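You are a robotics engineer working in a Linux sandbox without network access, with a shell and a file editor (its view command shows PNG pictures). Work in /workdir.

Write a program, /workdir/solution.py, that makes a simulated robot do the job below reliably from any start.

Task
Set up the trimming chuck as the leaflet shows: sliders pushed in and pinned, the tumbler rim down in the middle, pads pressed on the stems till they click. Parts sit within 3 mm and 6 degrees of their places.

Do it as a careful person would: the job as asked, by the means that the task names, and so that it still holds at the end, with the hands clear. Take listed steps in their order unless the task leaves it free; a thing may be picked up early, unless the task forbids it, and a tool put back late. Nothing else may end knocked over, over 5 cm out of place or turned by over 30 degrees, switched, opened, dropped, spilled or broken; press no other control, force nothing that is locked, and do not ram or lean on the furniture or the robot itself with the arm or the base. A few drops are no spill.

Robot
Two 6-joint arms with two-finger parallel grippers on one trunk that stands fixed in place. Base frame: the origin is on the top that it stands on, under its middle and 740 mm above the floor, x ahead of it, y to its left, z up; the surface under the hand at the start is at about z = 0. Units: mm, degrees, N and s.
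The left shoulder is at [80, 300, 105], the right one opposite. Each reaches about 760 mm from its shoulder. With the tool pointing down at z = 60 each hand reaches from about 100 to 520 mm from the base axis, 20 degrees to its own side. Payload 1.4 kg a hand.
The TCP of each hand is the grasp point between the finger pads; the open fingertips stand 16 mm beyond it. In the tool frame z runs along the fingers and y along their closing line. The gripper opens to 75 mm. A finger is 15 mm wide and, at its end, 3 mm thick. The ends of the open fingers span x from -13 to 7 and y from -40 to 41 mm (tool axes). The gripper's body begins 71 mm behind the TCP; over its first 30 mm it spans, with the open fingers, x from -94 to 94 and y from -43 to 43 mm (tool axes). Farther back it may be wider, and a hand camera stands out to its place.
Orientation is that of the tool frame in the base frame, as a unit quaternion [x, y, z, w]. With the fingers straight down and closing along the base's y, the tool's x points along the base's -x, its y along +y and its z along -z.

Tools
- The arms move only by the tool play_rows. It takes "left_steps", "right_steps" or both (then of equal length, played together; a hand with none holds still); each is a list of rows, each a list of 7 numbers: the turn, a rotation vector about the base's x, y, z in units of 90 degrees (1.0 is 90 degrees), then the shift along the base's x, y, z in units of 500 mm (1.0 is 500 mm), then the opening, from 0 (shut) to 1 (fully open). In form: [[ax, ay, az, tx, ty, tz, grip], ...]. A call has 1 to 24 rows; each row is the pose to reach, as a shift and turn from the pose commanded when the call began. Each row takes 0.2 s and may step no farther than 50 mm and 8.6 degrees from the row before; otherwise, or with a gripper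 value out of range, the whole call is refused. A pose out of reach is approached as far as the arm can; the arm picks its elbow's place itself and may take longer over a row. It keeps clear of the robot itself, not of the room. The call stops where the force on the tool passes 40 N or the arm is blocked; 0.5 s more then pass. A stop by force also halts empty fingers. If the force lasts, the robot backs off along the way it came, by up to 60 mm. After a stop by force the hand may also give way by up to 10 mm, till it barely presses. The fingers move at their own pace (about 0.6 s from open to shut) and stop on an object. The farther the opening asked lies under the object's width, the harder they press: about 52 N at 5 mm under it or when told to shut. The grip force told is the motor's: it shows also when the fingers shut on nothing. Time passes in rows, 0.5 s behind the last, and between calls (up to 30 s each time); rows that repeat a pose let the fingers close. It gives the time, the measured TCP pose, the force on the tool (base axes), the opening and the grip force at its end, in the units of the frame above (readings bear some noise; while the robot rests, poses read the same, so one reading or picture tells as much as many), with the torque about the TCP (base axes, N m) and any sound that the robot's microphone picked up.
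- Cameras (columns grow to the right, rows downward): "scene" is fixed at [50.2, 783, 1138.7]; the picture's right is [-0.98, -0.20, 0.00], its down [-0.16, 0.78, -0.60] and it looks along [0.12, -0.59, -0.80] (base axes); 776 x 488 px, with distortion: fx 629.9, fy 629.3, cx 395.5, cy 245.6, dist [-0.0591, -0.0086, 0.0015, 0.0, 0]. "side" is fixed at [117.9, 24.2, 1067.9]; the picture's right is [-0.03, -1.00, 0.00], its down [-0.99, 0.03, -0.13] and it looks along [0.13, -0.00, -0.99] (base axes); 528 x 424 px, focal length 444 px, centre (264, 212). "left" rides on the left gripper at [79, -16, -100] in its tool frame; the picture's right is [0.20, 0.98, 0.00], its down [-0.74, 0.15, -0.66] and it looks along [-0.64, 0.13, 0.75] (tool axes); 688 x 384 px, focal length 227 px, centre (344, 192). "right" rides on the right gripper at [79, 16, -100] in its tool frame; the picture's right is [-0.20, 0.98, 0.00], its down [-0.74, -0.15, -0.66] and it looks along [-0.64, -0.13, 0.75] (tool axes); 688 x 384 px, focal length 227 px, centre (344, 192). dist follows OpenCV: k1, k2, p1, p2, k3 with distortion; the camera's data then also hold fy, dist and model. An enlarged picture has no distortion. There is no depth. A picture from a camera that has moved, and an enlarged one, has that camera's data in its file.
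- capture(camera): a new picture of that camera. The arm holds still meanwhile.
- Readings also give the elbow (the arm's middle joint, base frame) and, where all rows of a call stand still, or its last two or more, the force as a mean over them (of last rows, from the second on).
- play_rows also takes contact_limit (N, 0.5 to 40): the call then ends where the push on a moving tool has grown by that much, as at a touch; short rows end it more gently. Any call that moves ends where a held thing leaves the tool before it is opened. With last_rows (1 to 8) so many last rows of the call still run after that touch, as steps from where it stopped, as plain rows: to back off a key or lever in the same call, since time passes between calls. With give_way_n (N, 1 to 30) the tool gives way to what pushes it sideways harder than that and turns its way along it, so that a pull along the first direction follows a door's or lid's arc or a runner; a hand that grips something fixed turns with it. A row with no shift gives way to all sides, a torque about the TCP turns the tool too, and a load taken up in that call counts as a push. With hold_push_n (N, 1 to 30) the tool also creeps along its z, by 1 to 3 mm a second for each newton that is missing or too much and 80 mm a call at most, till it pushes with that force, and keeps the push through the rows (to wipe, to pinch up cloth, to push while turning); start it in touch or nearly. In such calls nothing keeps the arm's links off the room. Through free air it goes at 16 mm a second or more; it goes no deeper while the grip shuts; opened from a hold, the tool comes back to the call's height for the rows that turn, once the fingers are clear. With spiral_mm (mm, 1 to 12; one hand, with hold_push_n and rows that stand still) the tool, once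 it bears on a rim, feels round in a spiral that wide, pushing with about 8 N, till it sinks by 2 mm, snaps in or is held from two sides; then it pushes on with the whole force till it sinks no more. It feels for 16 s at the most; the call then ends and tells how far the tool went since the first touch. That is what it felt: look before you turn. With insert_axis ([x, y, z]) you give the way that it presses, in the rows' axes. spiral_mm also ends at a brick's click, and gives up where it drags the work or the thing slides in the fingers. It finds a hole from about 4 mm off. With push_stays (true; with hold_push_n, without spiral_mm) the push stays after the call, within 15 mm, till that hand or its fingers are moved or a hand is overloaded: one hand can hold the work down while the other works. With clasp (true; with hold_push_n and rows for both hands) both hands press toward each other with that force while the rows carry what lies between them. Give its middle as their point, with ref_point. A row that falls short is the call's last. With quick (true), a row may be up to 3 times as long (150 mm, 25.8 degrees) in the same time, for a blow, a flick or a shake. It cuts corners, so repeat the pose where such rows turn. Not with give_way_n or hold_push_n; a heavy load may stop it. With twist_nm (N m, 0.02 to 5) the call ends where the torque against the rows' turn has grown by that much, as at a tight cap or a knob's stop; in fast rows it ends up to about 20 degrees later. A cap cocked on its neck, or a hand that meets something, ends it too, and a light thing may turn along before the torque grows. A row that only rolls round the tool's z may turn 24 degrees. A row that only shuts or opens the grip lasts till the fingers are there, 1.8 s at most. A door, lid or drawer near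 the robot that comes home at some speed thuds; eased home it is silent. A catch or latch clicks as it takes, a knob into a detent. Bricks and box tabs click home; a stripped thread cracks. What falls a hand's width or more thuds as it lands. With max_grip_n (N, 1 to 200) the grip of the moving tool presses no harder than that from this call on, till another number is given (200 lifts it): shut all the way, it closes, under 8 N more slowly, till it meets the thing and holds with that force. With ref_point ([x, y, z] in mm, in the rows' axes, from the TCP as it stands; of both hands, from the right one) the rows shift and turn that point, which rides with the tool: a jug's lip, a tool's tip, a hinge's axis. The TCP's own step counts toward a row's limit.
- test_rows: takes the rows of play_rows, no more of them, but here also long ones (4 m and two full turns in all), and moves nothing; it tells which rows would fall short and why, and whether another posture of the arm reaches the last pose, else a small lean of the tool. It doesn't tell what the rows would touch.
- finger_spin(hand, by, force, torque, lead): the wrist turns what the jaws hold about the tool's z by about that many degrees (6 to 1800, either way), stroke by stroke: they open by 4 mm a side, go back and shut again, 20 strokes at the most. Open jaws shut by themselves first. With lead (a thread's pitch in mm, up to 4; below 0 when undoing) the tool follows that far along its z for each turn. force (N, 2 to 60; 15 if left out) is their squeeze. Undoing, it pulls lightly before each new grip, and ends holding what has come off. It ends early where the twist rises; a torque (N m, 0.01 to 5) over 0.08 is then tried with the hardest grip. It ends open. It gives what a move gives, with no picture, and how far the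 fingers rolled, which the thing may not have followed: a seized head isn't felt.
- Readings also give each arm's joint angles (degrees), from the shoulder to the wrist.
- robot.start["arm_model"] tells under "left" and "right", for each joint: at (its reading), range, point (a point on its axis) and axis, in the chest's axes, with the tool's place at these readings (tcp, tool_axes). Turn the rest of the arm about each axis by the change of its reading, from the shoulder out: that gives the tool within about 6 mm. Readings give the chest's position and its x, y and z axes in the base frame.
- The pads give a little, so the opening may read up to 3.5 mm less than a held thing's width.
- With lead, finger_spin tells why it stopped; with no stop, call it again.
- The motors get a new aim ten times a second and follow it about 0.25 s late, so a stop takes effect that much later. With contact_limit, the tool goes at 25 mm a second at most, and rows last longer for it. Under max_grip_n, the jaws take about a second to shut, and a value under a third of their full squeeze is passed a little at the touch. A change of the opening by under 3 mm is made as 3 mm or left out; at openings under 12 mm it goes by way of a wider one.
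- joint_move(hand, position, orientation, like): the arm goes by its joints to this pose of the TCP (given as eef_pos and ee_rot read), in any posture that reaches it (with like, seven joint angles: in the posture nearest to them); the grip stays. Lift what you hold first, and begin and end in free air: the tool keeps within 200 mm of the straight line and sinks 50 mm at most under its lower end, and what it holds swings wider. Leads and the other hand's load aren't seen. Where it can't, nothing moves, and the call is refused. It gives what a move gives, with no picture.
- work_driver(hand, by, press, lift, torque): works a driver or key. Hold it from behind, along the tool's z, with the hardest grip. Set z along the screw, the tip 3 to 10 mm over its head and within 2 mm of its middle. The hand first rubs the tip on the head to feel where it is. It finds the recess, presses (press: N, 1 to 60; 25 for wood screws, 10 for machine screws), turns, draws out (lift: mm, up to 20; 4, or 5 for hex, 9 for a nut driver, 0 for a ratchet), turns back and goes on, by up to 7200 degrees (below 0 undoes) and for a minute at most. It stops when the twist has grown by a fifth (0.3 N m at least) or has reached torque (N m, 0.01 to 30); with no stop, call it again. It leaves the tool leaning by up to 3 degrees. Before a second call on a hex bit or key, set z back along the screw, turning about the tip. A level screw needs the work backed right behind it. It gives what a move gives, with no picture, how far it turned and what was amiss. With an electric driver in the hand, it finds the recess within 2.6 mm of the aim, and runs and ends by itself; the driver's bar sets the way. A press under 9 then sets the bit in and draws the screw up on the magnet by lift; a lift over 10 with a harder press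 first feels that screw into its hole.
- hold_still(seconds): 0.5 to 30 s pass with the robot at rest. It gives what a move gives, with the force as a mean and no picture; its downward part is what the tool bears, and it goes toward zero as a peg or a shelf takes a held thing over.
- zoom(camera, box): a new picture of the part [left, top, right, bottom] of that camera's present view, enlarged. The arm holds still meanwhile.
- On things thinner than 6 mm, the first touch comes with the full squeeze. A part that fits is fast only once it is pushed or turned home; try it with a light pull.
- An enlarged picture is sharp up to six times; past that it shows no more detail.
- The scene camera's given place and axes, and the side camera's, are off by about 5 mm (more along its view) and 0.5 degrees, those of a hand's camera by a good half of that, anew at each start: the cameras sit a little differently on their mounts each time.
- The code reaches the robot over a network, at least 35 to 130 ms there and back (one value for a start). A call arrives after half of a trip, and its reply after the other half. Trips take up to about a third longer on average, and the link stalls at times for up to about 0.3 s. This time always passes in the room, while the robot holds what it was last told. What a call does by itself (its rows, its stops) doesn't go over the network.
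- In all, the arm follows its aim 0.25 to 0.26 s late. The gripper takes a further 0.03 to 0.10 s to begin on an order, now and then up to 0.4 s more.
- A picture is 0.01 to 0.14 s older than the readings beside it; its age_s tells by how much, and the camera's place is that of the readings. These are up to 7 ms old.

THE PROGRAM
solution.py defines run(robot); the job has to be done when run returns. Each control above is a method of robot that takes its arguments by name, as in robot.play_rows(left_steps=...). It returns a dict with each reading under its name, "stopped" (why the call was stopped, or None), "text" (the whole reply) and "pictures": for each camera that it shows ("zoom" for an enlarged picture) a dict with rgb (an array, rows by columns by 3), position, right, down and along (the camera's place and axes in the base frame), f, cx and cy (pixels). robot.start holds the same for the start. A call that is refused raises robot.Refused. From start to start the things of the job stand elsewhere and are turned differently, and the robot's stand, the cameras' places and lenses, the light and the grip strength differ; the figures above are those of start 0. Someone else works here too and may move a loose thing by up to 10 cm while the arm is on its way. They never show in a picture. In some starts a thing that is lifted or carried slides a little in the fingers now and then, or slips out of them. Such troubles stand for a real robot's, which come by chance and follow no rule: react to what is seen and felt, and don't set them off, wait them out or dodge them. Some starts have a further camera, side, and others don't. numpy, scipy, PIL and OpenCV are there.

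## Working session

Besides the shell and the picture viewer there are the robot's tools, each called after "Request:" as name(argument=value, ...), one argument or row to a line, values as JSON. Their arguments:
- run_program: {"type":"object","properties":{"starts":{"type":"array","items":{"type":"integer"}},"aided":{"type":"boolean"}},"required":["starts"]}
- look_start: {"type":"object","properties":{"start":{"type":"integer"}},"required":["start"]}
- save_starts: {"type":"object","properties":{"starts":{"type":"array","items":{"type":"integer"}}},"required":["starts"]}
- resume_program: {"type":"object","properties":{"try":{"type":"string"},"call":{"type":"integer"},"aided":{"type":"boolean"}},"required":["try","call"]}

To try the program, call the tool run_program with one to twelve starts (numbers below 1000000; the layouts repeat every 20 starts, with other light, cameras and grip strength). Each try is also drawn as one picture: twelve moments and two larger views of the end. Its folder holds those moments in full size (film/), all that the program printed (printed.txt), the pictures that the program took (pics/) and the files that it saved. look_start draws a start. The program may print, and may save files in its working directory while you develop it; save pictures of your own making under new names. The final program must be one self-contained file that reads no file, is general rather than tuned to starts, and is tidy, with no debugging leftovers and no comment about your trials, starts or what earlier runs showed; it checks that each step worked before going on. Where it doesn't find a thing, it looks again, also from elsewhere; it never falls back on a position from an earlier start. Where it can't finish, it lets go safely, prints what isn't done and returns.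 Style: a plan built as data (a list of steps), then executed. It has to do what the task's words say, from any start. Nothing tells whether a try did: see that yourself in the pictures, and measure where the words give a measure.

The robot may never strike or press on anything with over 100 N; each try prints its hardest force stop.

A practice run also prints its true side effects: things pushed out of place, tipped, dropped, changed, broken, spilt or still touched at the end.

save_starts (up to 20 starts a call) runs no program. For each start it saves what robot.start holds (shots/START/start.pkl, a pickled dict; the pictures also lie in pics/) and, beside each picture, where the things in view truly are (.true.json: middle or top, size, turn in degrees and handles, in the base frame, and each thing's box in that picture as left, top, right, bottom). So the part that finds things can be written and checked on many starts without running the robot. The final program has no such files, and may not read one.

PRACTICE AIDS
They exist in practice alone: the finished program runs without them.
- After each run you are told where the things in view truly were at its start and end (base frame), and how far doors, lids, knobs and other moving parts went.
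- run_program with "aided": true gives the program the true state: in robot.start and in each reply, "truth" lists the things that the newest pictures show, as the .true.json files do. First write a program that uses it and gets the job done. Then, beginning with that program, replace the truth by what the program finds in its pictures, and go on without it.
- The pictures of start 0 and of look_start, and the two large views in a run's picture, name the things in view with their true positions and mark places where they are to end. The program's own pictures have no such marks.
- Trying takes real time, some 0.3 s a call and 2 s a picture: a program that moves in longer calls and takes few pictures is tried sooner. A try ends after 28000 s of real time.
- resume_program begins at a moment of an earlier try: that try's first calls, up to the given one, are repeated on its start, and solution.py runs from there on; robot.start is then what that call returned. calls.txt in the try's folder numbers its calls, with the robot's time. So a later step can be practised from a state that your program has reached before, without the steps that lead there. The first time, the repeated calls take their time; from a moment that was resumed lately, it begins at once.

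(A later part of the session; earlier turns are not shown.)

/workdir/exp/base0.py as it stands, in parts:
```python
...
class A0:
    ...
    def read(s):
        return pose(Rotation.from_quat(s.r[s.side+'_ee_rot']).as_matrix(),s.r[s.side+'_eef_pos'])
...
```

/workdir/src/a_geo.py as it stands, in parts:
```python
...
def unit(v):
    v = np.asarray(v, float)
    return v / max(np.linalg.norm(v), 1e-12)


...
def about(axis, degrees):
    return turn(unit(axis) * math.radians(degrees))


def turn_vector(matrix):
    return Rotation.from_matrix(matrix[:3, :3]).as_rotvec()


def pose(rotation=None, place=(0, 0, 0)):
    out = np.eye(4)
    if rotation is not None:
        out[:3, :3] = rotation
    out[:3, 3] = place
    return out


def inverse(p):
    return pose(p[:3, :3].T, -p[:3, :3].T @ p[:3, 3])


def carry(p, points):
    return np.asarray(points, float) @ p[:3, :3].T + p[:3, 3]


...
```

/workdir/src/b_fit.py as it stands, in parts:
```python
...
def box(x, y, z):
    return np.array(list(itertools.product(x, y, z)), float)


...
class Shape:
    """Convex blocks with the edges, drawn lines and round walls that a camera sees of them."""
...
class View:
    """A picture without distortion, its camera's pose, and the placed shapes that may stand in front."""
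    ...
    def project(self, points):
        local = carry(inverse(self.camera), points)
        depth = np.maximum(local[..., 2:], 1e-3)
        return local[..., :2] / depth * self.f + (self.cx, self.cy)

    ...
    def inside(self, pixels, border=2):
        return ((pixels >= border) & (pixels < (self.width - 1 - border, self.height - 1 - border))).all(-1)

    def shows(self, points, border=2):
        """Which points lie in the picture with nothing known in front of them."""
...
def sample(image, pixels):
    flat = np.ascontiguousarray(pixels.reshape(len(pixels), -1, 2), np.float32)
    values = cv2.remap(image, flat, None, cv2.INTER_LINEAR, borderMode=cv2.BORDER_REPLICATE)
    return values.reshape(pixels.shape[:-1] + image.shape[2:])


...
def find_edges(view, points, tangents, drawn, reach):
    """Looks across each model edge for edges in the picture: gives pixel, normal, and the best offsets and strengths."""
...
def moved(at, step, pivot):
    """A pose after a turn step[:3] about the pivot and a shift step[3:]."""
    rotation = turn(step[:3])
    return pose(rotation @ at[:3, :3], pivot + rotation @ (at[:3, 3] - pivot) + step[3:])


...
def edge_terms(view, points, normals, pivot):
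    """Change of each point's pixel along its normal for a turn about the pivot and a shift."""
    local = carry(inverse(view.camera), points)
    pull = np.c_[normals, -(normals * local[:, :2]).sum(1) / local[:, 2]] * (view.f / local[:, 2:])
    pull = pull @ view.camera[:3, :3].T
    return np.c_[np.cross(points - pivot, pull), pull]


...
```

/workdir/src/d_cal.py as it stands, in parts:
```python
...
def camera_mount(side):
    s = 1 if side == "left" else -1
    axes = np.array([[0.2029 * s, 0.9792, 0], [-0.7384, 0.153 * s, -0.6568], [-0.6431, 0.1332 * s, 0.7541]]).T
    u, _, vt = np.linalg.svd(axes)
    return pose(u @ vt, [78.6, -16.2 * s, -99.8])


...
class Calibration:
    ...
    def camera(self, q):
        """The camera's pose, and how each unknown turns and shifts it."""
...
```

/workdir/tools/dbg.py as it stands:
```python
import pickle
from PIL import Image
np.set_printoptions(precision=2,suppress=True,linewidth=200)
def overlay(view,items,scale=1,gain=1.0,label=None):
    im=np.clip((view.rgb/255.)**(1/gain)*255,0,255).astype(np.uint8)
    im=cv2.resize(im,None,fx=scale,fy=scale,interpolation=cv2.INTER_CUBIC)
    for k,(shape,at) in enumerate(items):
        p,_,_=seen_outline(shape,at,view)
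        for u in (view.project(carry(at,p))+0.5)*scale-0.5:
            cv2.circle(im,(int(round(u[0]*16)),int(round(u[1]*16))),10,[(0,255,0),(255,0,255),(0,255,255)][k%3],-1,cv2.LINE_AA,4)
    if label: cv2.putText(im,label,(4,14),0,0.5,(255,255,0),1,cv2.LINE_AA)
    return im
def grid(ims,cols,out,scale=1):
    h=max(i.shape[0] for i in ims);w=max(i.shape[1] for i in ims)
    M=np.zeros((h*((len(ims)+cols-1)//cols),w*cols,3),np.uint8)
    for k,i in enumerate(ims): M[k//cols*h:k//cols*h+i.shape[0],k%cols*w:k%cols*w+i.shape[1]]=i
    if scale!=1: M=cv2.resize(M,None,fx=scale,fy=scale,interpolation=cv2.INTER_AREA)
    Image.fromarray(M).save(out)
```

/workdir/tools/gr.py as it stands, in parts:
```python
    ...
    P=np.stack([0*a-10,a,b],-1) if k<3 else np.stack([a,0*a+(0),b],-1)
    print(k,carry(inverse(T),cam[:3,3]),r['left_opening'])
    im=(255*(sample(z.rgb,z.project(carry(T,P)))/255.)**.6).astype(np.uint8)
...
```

```bash
cd /workdir && cat > tools/t1.py <<'E'
for f in 'src/a_geo.py src/b_fit.py tools/dbg.py'.split(): exec(open(f).read())
ims=[];ims2=[]
for s in range(20):
    st=pickle.load(open(f'shots/{s}/start.pkl','rb'))
    ims.append(cv2.resize(st['pictures']['scene']['rgb'],(388,244),interpolation=cv2.INTER_AREA)); ims2.append(cv2.resize(st['pictures']['side']['rgb'],(304,244),interpolation=cv2.INTER_AREA))
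    print(s,st['pictures']['scene']['position'],st['pictures']['scene']['rgb'].shape,round(st['pictures']['scene']['f']),st['pictures']['side']['rgb'].shape,round(st['pictures']['side']['f']),st['pictures']['left']['rgb'].shape,round(st['pictures']['left']['f'],1),st['chest position'],st['left_eef_pos'])
grid([np.hstack([a,b]) for a,b in zip(ims,ims2)],3,'v/a.png',.9)
E
python tools/t1.py
```

```text
0 [  50.2  783.  1138.7] (488, 776, 3) 630 (424, 528, 3) 444 (384, 688, 3) 226.9 [0.0, 0.1, 104.9] [397.8, 295.8, 122.5]
1 [ 346.2 1076.8 1414.3] (488, 776, 3) 630 (424, 528, 3) 442 (384, 688, 3) 226.9 [0.0, -0.1, 104.9] [396.3, 296.2, 121.3]
2 [ -94.3  788.9 1016. ] (488, 776, 3) 630 (424, 528, 3) 493 (384, 688, 3) 226.9 [-0.0, 0.0, 104.9] [396.6, 295.6, 121.3]
3 [-121.5 -435.4  834.2] (488, 776, 3) 630 (424, 528, 3) 507 (384, 688, 3) 226.9 [0.0, 0.1, 105.1] [397.5, 295.4, 119.7]
4 [-34.1 638.4 779.8] (488, 776, 3) 630 (424, 528, 3) 582 (384, 688, 3) 226.9 [0.1, -0.0, 105.1] [398.2, 295.6, 117.6]
5 [-155.1 -419.5  879.3] (488, 776, 3) 630 (424, 528, 3) 582 (384, 688, 3) 226.9 [-0.0, 0.1, 104.9] [396.4, 294.9, 120.5]
6 [506.6 613.9 779.3] (488, 776, 3) 527 (424, 528, 3) 523 (384, 688, 3) 226.9 [0.0, -0.0, 104.9] [393.2, 296.5, 123.3]
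7 [-353.   773.1  927.8] (488, 776, 3) 630 (424, 528, 3) 492 (384, 688, 3) 226.9 [-0.0, -0.0, 105.0] [397.3, 295.1, 121.3]
8 [-611.7  725.2  790.8] (488, 776, 3) 630 (424, 528, 3) 519 (384, 688, 3) 226.9 [-0.1, -0.0, 104.8] [392.8, 296.1, 125.0]
9 [ 577.  1036.1 1404.2] (488, 776, 3) 630 (424, 528, 3) 576 (384, 688, 3) 226.9 [0.1, -0.0, 104.8] [397.0, 295.6, 121.2]
10 [ 608.9  980.6 1449.8] (488, 776, 3) 630 (424, 528, 3) 582 (384, 688, 3) 226.9 [-0.0, 0.1, 105.0] [396.8, 296.0, 121.6]
11 [-171.   820.9 1014.8] (488, 776, 3) 630 (424, 528, 3) 413 (384, 688, 3) 226.9 [-0.2, -0.1, 104.8] [398.0, 295.5, 120.7]
12 [-128.5  557.6  780.4] (488, 776, 3) 630 (424, 528, 3) 438 (384, 688, 3) 226.9 [0.1, -0.1, 105.0] [396.4, 295.2, 120.8]
13 [434.9 650.7 726.1] (488, 776, 3) 529 (424, 528, 3) 490 (384, 688, 3) 226.9 [-0.1, -0.1, 105.0] [396.2, 295.5, 121.4]
14 [-349.8  882.7  900. ] (488, 776, 3) 630 (424, 528, 3) 439 (384, 688, 3) 226.9 [0.1, -0.0, 105.1] [395.6, 295.8, 121.3]
15 [-216.3 1029.6 1374.7] (488, 776, 3) 630 (424, 528, 3) 582 (384, 688, 3) 226.9 [-0.1, -0.0, 105.1] [397.9, 295.4, 111.2]
16 [ 599.3 1173.1 1272.9] (488, 776, 3) 630 (424, 528, 3) 407 (384, 688, 3) 226.9 [-0.1, 0.1, 104.9] [397.2, 295.7, 122.6]
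17 [-101.4  832.7 1048.4] (488, 776, 3) 630 (424, 528, 3) 571 (384, 688, 3) 226.9 [0.1, 0.0, 105.0] [396.5, 295.6, 120.4]
18 [-659.3  942.1 1149.2] (488, 776, 3) 630 (424, 528, 3) 490 (384, 688, 3) 226.9 [-0.2, -0.1, 105.1] [396.8, 294.9, 120.7]
19 [ -35.3 1231.8 1222.2] (488, 776, 3) 630 (424, 528, 3) 582 (384, 688, 3) 226.9 [0.0, -0.1, 105.0] [398.5, 295.9, 131.5]
```

View /workdir/v/a.png

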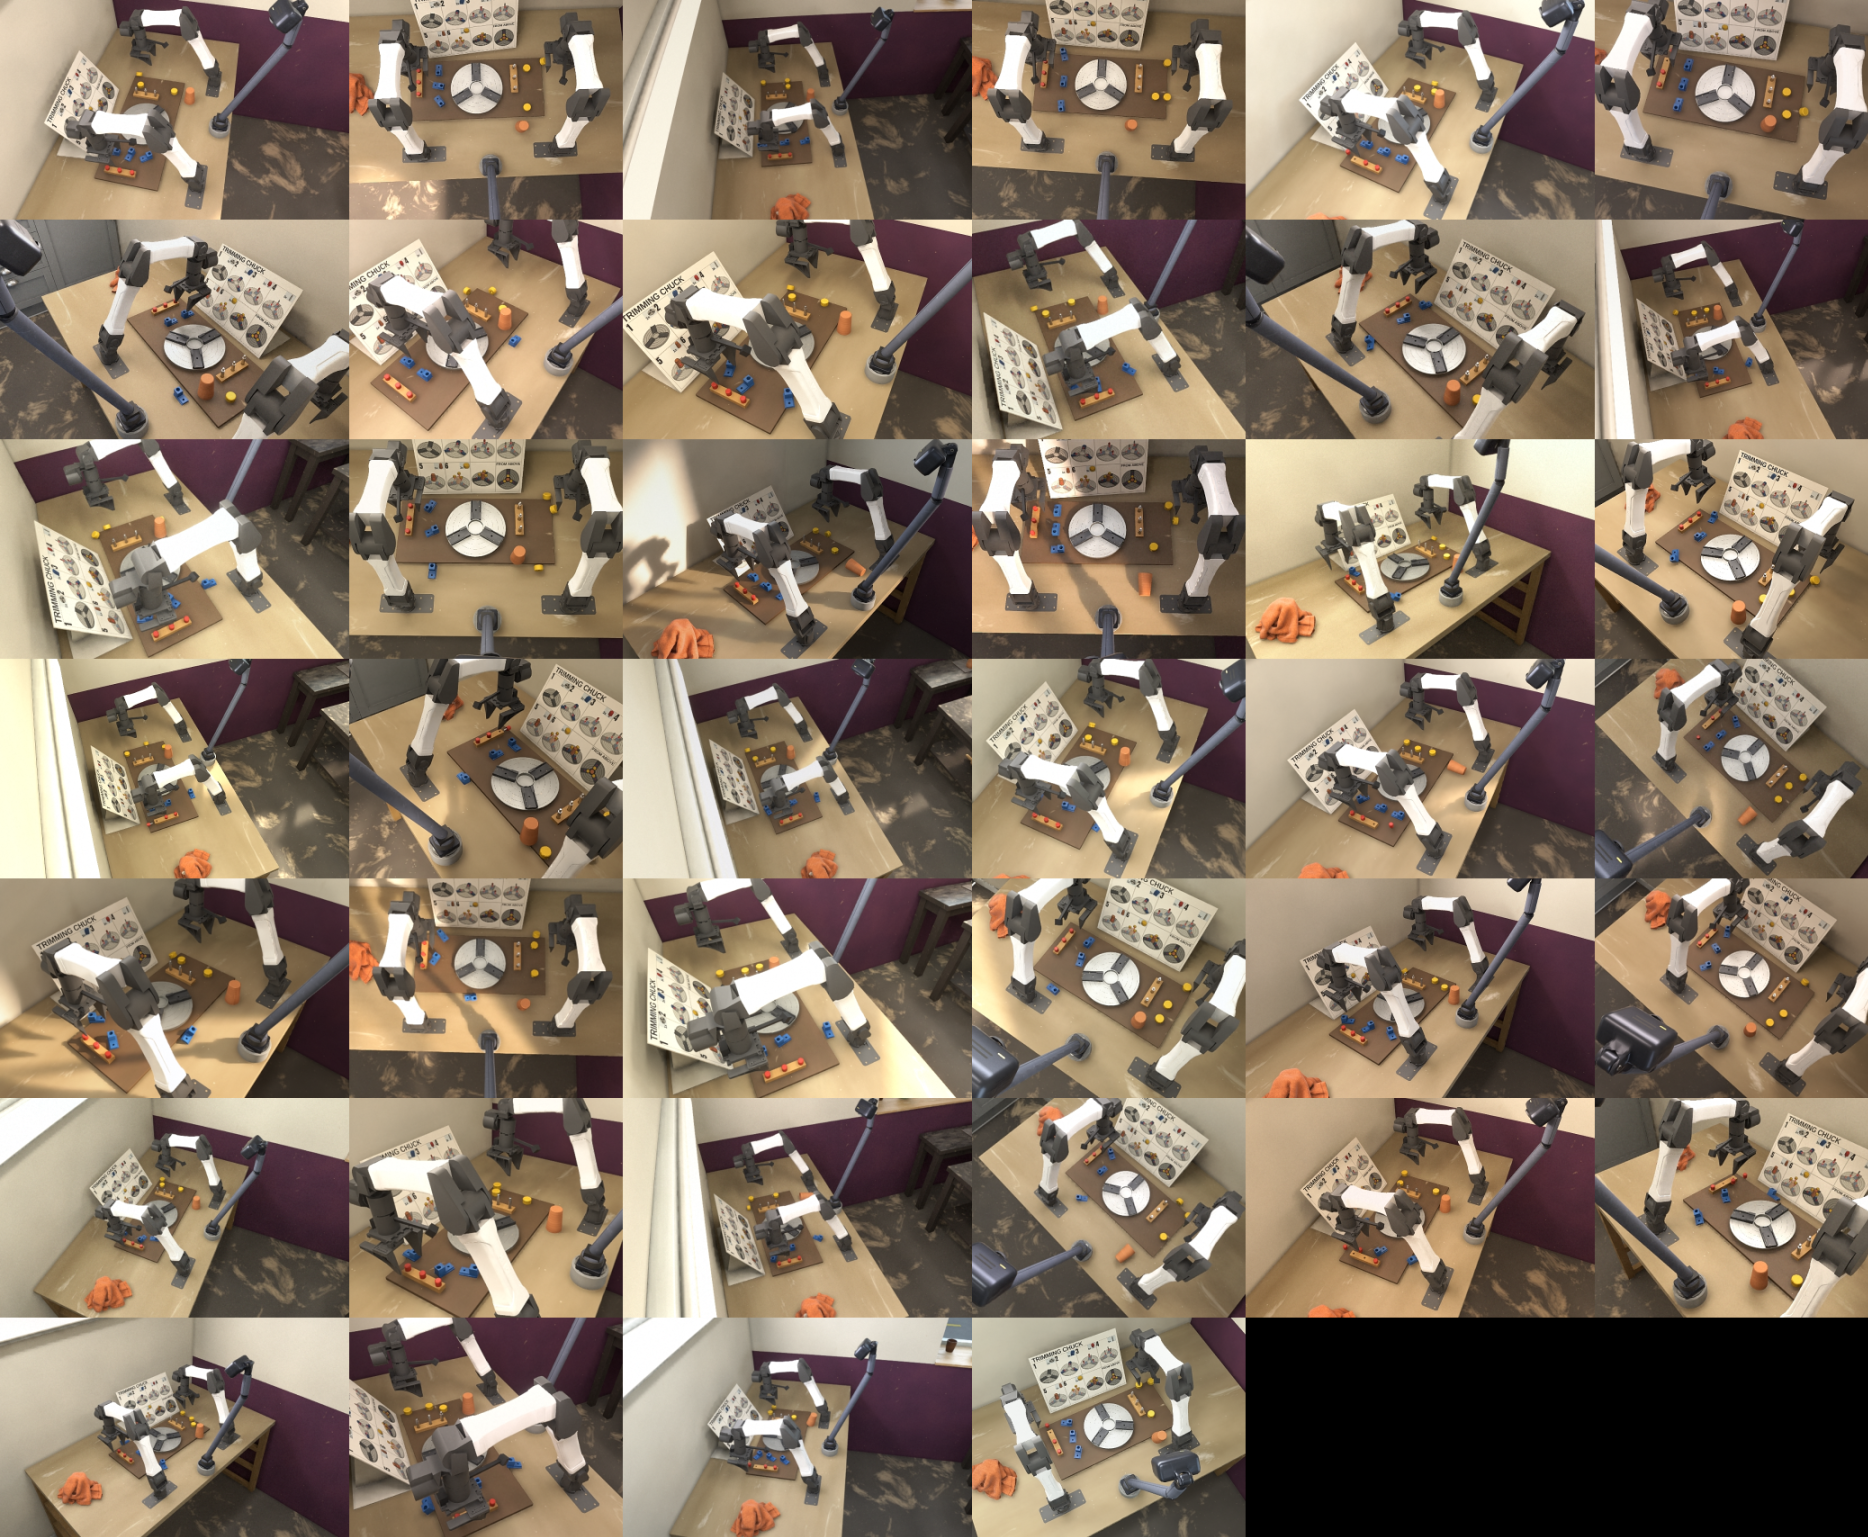

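```bash
cd /workdir
cat > tools/fi.py <<'E'
for f in 'src/a_geo.py src/b_fit.py src/d_cal.py tools/dbg.py tools/ba.py'.split(): exec(open(f).read())
def fingers(p,op):
    q=type('q',(),p); B=[];E=[]
    for s in(-1,1):
        P=lambda x,t,z:np.array([x,s*(op/2+t),z])
        fo=[P(q.fx0,q.t0,16.3),P(7,q.t1,q.zk),P(7,q.t2,-52)]; fi=[P(7,0,16.3),P(7,q.i1,-52)]
        bi=[P(q.bx0,0,16.3),P(q.bx1,q.b1,0),P(q.bx2,q.b2,-22),P(q.bx3,q.b3,-40)]
        B+=[np.array([fo[0],fo[1],fi[0],fi[0]+(fi[1]-fi[0])*.42,bi[0],bi[1],bi[1]+[0,s*2,0],bi[0]+[0,s*2,0]]),np.array([fo[1],fo[2],fi[0]+(fi[1]-fi[0])*.42,fi[1],bi[1],bi[2],bi[3],P(-58,25,-52)])]
        E+=list(zip(fo,fo[1:]))+[(fi[0],fi[1]),(fo[0],fi[0])]+(list(zip(bi,bi[1:]))+[(fi[0],bi[0])] if s*op/2>p['cy'] or s*p['cy']<0 else [])
    S=Shape(B,E,spacing=0.737); S.hides=lambda pts,eye,g=0:np.zeros(len(pts),bool); return S
P=dict(fx0=7.,t0=2.5,t1=9.,zk=-12.,t2=30.,i1=2.,bx0=-3.,bx1=-19.,bx2=-38.,bx3=-58.,b1=0.,b2=1.,b3=2.,cy=0.)
V=[]
for s in (1,7,11):
    log,fr=pickle.load(open(f'runs/008_start{s}/log.pkl','rb'))
    for l in log:
        v=View(l['zoom']); v.camera=camera_mount(l['side']); V.append(((s,l['side']),l['r'][l['side']+'_opening'],v))
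def build(op,side):
    def f(p):
        S=fingers2(p,op,side); return S
    return f
def fingers2(p,op,side):
    q=type('q',(),p); E=[]; cy=-16 if side=='left' else 16
    for s in(-1,1):
        P=lambda x,t,z:np.array([x,s*(op/2+t),z])
        fo=[P(7,q.t0,16.3),P(7,q.t1,q.zk),P(7,q.t2,-48)]; fi=[P(7,0,16.3),P(7,q.i1,-48)]
        bi=[P(q.bx0,0,16.3),P(q.bx1,q.b1,0),P(q.bx2,q.b2,-22),P(q.bx3,q.b3,-40)]
        E+=list(zip(fo,fo[1:]))+[(fo[0],fi[0])]
        if s*cy<op/2-8: E+=list(zip(bi,bi[1:]))+[(fi[0],bi[0])]
        elif s*cy>op/2+8: E+=[(fi[0],fi[1])]
    S=Shape([box((0,1),(0,1),(0,1))],E,spacing=0.737); S.hides=lambda pts,eye,g=0:np.zeros(len(pts),bool); return S
poses={};obs=[];builders={}
for key in sorted(set(k for k,_,_ in V)):
    best=None
    for k,op,v in V:
        if k==key:
            n=(round(op),key[1]); builders.setdefault(n,build(op,key[1])); obs.append(dict(shape=n,key=key,view=v,poses=poses))
    poses[key]=np.eye(4)
def solve(free,reach):
    keys=sorted(poses); K=len(free); N=K+6*len(keys); H=np.zeros((N,N)); g=np.zeros(N); rs=[]
    for o in obs:
        S=builders[o['shape']](P); v=o['view']; at=poses[o['key']]; W=carry(at,S.points); seen=v.shows(W,4); W=W[seen]
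        px,nr,off,st=find_edges(v,W,S.tangents[seen]@at[:3,:3].T,S.drawn[seen],reach)
        tr=st**2/(st**2+400)/(1+(off/(reach*.5))**2)**2; pk=tr.argmax(1)[:,None]
        m,w=np.take_along_axis(off,pk,1)[:,0],np.take_along_axis(tr,pk,1)[:,0]
        J=np.zeros((len(m),N)); j=K+6*keys.index(o['key']); J[:,j:j+6]=edge_terms(v,W,nr,v.camera[:3,3])
        for i,k in enumerate(free):
            P2=builders[o['shape']]({**P,k:P[k]+1e-4}).points
            if len(P2)==len(seen): J[:,i]=((v.project(carry(at,P2[seen]))-px)*nr).sum(1)/1e-4
        H+=(J*w[:,None]).T@J; g+=J.T@(w*m); rs.append(np.sqrt((w*m*m).sum()/w.sum()))
    H+=np.diag(np.r_[np.full(K,3.0),np.tile([0,0,0,.3,.3,.3],len(keys))])
    for i,k in enumerate(keys):
        j=K+6*i; H[j:j+3,j:j+3]+=np.eye(3)*3e6; g[j:j+3]-=3e6*turn_vector(poses[k])
    d=np.linalg.solve(H,g)
    for i,k in enumerate(free): P[k]+=d[i]
    for i,k in enumerate(keys): poses[k]=moved(poses[k],d[K+6*i:K+6*i+6],camera_mount(k[1])[:3,3])
    return np.mean(rs)
for r in (25,20,15,12): solve([],r)
for r in (12,10,8,8,6,6,4,4,3,3,3,3): e=solve([k for k in P if k not in('cy','fx0')],r)
print(e,{k:round(float(v),2) for k,v in P.items()})
for k in poses: c=inverse(poses[k])@camera_mount(k[1]); print(k,c[:3,3]-camera_mount(k[1])[:3,3],np.degrees(turn_vector(poses[k])))
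grid([overlay(o['view'],[(builders[o['shape']](P),poses[o['key']])],gain=1.6) for o in obs[6:12]],3,'v/a.png',.9)
E
python tools/fi.py
```

```text
0.6521235213193243 {'fx0': 7.0, 't0': 2.72, 't1': 8.25, 'zk': -13.88, 't2': 26.95, 'i1': 2.81, 'bx0': -4.24, 'bx1': -18.92, 'bx2': -39.05, 'bx3': -58.09, 'b1': 0.11, 'b2': 1.58, 'b3': 2.86, 'cy': 0.0}
(1, 'left') [-1.85  1.42  1.26] [-0.01  0.01  0.09]
(1, 'right') [ 0.46 -2.6  -1.94] [ 0.03 -0.   -0.03]
(7, 'left') [ 2.08 -1.13  0.39] [-0.01 -0.    0.03]
(7, 'right') [ 0.14 -2.93 -0.2 ] [-0.01  0.    0.05]
(11, 'left') [2.07 2.69 0.6 ] [-0.03 -0.    0.02]
(11, 'right') [ 3.72 -0.   -7.44] [0.04 0.   0.02]
```

View /workdir/v/a.png

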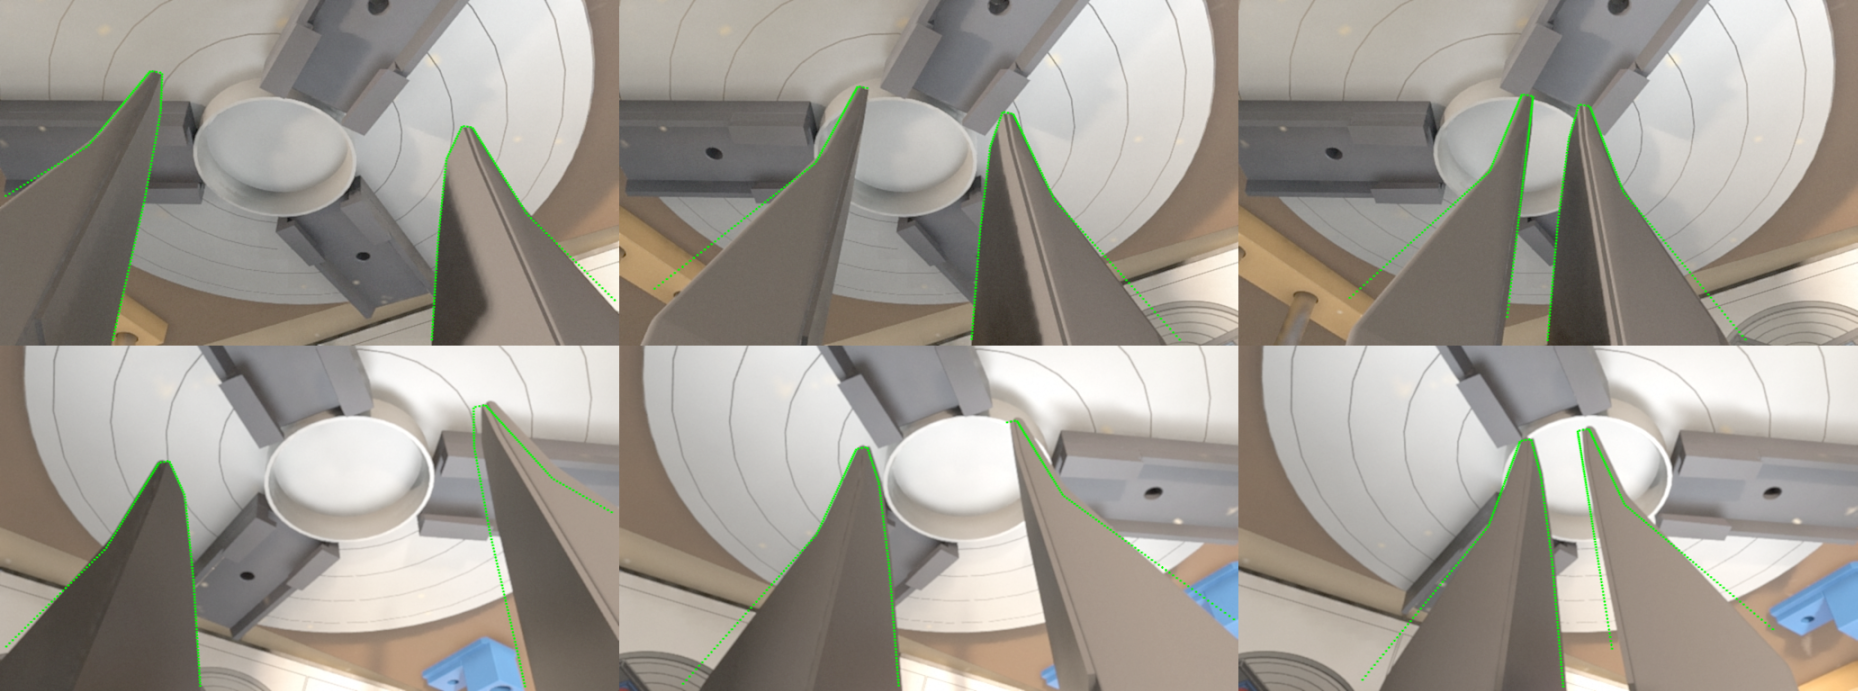

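```bash
cd /workdir && python - <<'E'
s=open('tools/fi.py').read()
s=s.replace("t2=30.","t2=23.").replace("zk=-12.","zk=-13.5").replace("t1=9.","t1=8.2").replace("i1=2.,","i1=3.5,")
s=s.replace("for r in (25,20,15,12): solve([],r)","""
def strength(v,points,tangents,shifts):
    g=cv2.GaussianBlur(np.log(v.rgb.mean(2,dtype=np.float32)+20),(0,0),2.0); G=np.dstack(np.gradient(g)[::-1])
    px=v.project(points); al=v.project(points+.1*tangents)-px; n=np.c_[-al[:,1],al[:,0]]/np.linalg.norm(al,axis=1)[:,None]
    p=v.project(points+shifts[:,None]); a=np.abs((sample(G,p)*n).sum(-1))*v.inside(p)
    return (a/(a+.02)).mean(1)
for key in poses:
    ax=camera_mount(key[1])[:3,:3]; sh=np.array(list(itertools.product(np.arange(-8,8.1,.6),np.arange(-8,8.1,.6),np.arange(-12,12.1,2))))@ax.T
    sc=sum(strength(o['view'],builders[o['shape']](P).points[::3],builders[o['shape']](P).tangents[::3],sh) for o in obs if o['key']==key)
    poses[key]=pose(None,sh[sc.argmax()]); print(key,sh[sc.argmax()],sc.max())
for r in (8,6): solve([],r)""").replace("(12,10,8,8,6,6,4,4,3,3,3,3)","(8,8,6,6,4,4,3,3,3,3)")
open('tools/fi.py','w').write(s)
E
python tools/fi.py
```

```text
(1, 'left') [ 1.71 -1.17 -0.98] 1.9364837440328457
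(1, 'right') [-0.26  2.19  2.82] 2.0999988239037037
(7, 'left') [-2.26  1.49  0.46] 1.9080823857955806
(7, 'right') [ 2.47  3.98 -2.49] 1.843069905174121
(11, 'left') [-2.44 -3.38 -4.14] 1.8473080442035945
(11, 'right') [-3.31 -0.28  7.74] 2.1985833571925535
0.48927127365891526 {'fx0': 7.0, 't0': 2.72, 't1': 7.63, 'zk': -11.1, 't2': 22.97, 'i1': 2.71, 'bx0': -4.4, 'bx1': -19.0, 'bx2': -39.37, 'bx3': -57.92, 'b1': 0.11, 'b2': 1.62, 'b3': 3.01, 'cy': 0.0}
(1, 'left') [-1.76  1.31  1.46] [0.05 0.06 0.09]
(1, 'right') [ 0.34 -2.58 -1.98] [ 0.01 -0.03 -0.01]
(7, 'left') [ 2.03 -1.31  0.33] [ 0.09 -0.02  0.01]
(7, 'right') [-2.25 -4.14  2.54] [ 0.02 -0.03 -0.02]
(11, 'left') [2.16 3.36 4.73] [ 0.13 -0.01 -0.04]
(11, 'right') [ 3.63 -0.1  -7.52] [ 0.05 -0.02  0.06]
```

View /workdir/v/a.png

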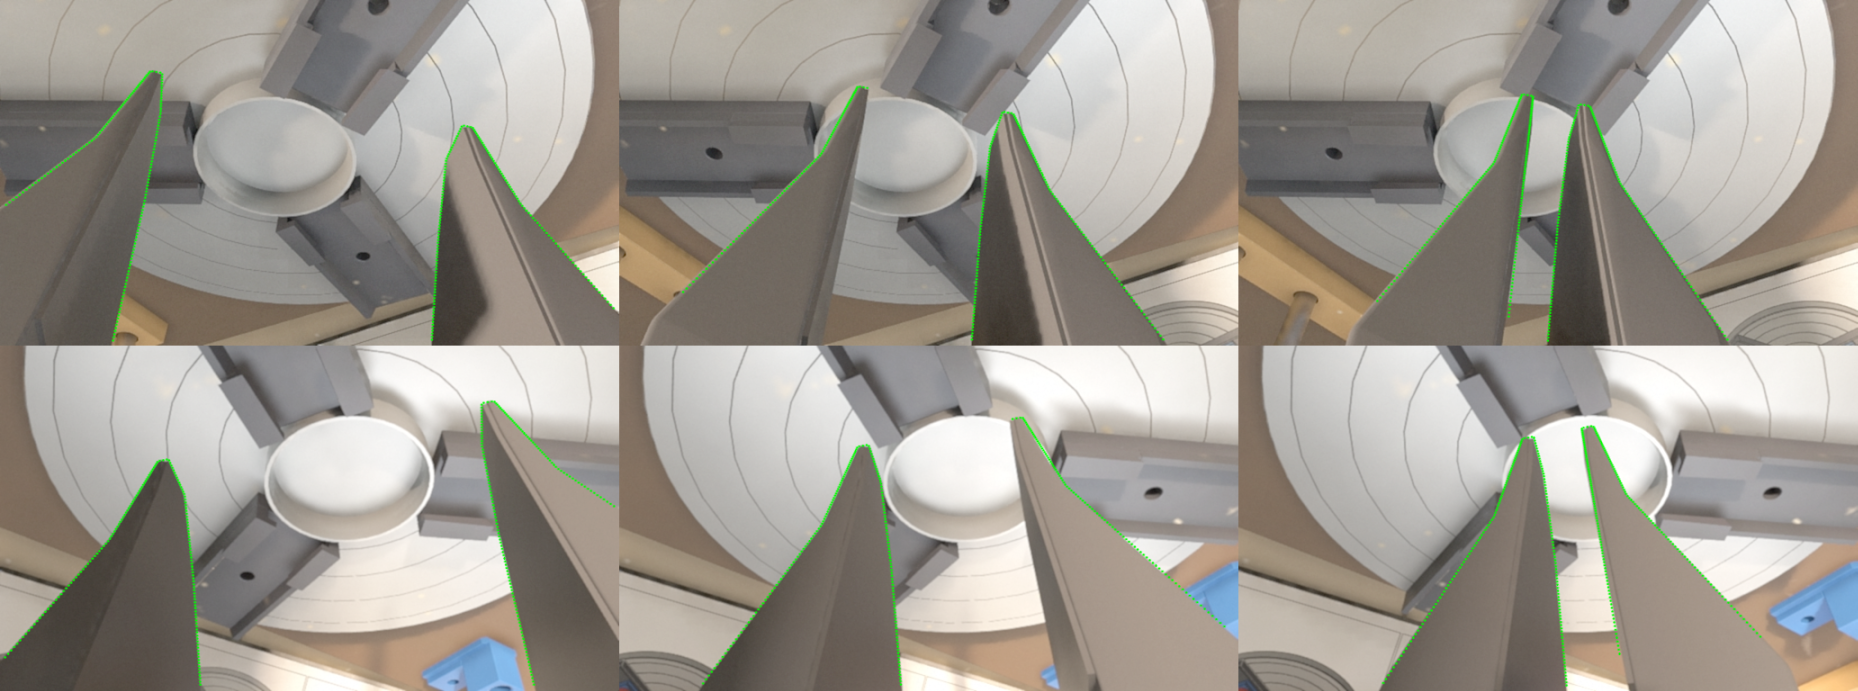

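```bash
cd /workdir
cat > tools/t1.py <<'E'
for f in 'src/a_geo.py src/b_fit.py tools/dbg.py'.split(): exec(open(f).read())
import json
ims=[]
for s in (5,17,3):
    st=pickle.load(open(f'shots/{s}/start.pkl','rb'))
    cam={5:'scene',17:'side',3:'scene'}[s]
    t=[t for t in json.load(open(f'shots/{s}/pics/000_{cam}.true.json'))['things'] if 'leaflet' in t['name']][0]
    v=View(st['pictures'][cam]); at=pose(about(Z,t['yaw']+90),[*t['centre'][:2],0])
    a,b=np.meshgrid(np.arange(240,-240,-.8),np.arange(310,-30,-.8))
    d=unit([96,0,264]); P=np.array([-96.,0,0])+b[...,None]*d+a[...,None]*Y
    im=sample(v.rgb,v.project(carry(at,P)))
    ims.append(im)
grid(ims,3,'v/a.png',1)
E
python tools/t1.py
```

```text
(no output)
```

View /workdir/v/a.png

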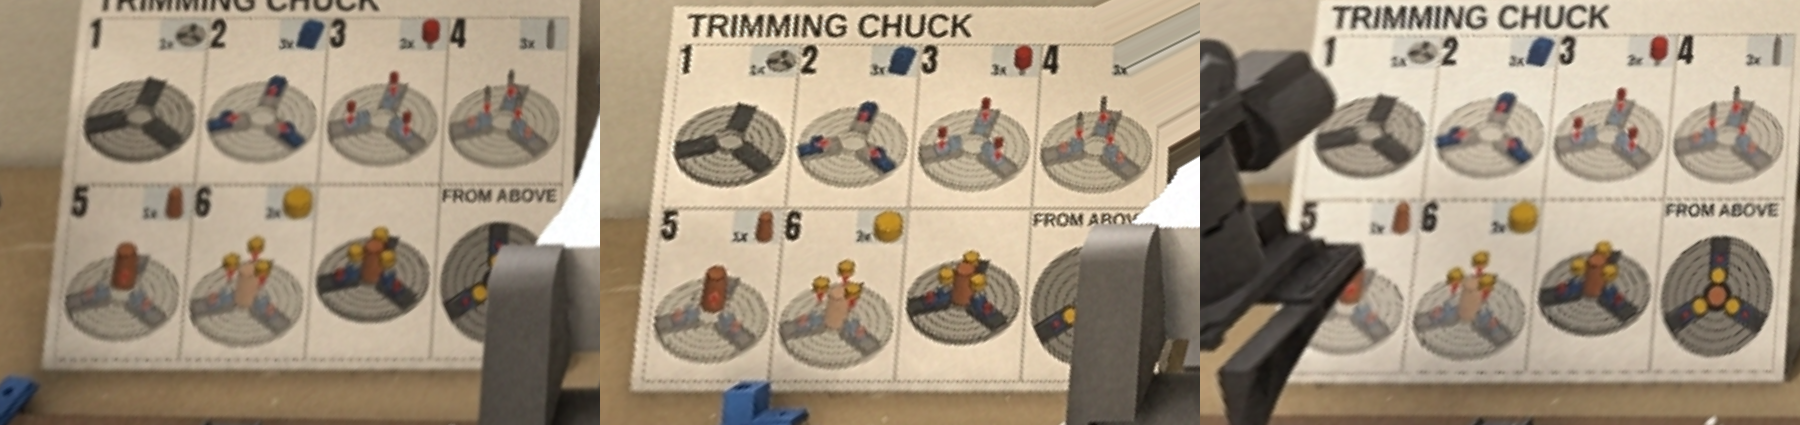

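```bash
cd /workdir && sed -i 's/d=unit(\[96,0,264\])/d=unit([140,0,262])/; s/for s in (5,17,3)/for s in (5,17,3,6,19,0)/; s/3:.scene.}/3:"scene",6:"scene",19:"side",0:"side"}/; s/^    t=\[t for/    if s==19: continue\n    t=[t for/' tools/t1.py && python tools/t1.py
```

```text
(no output)
```

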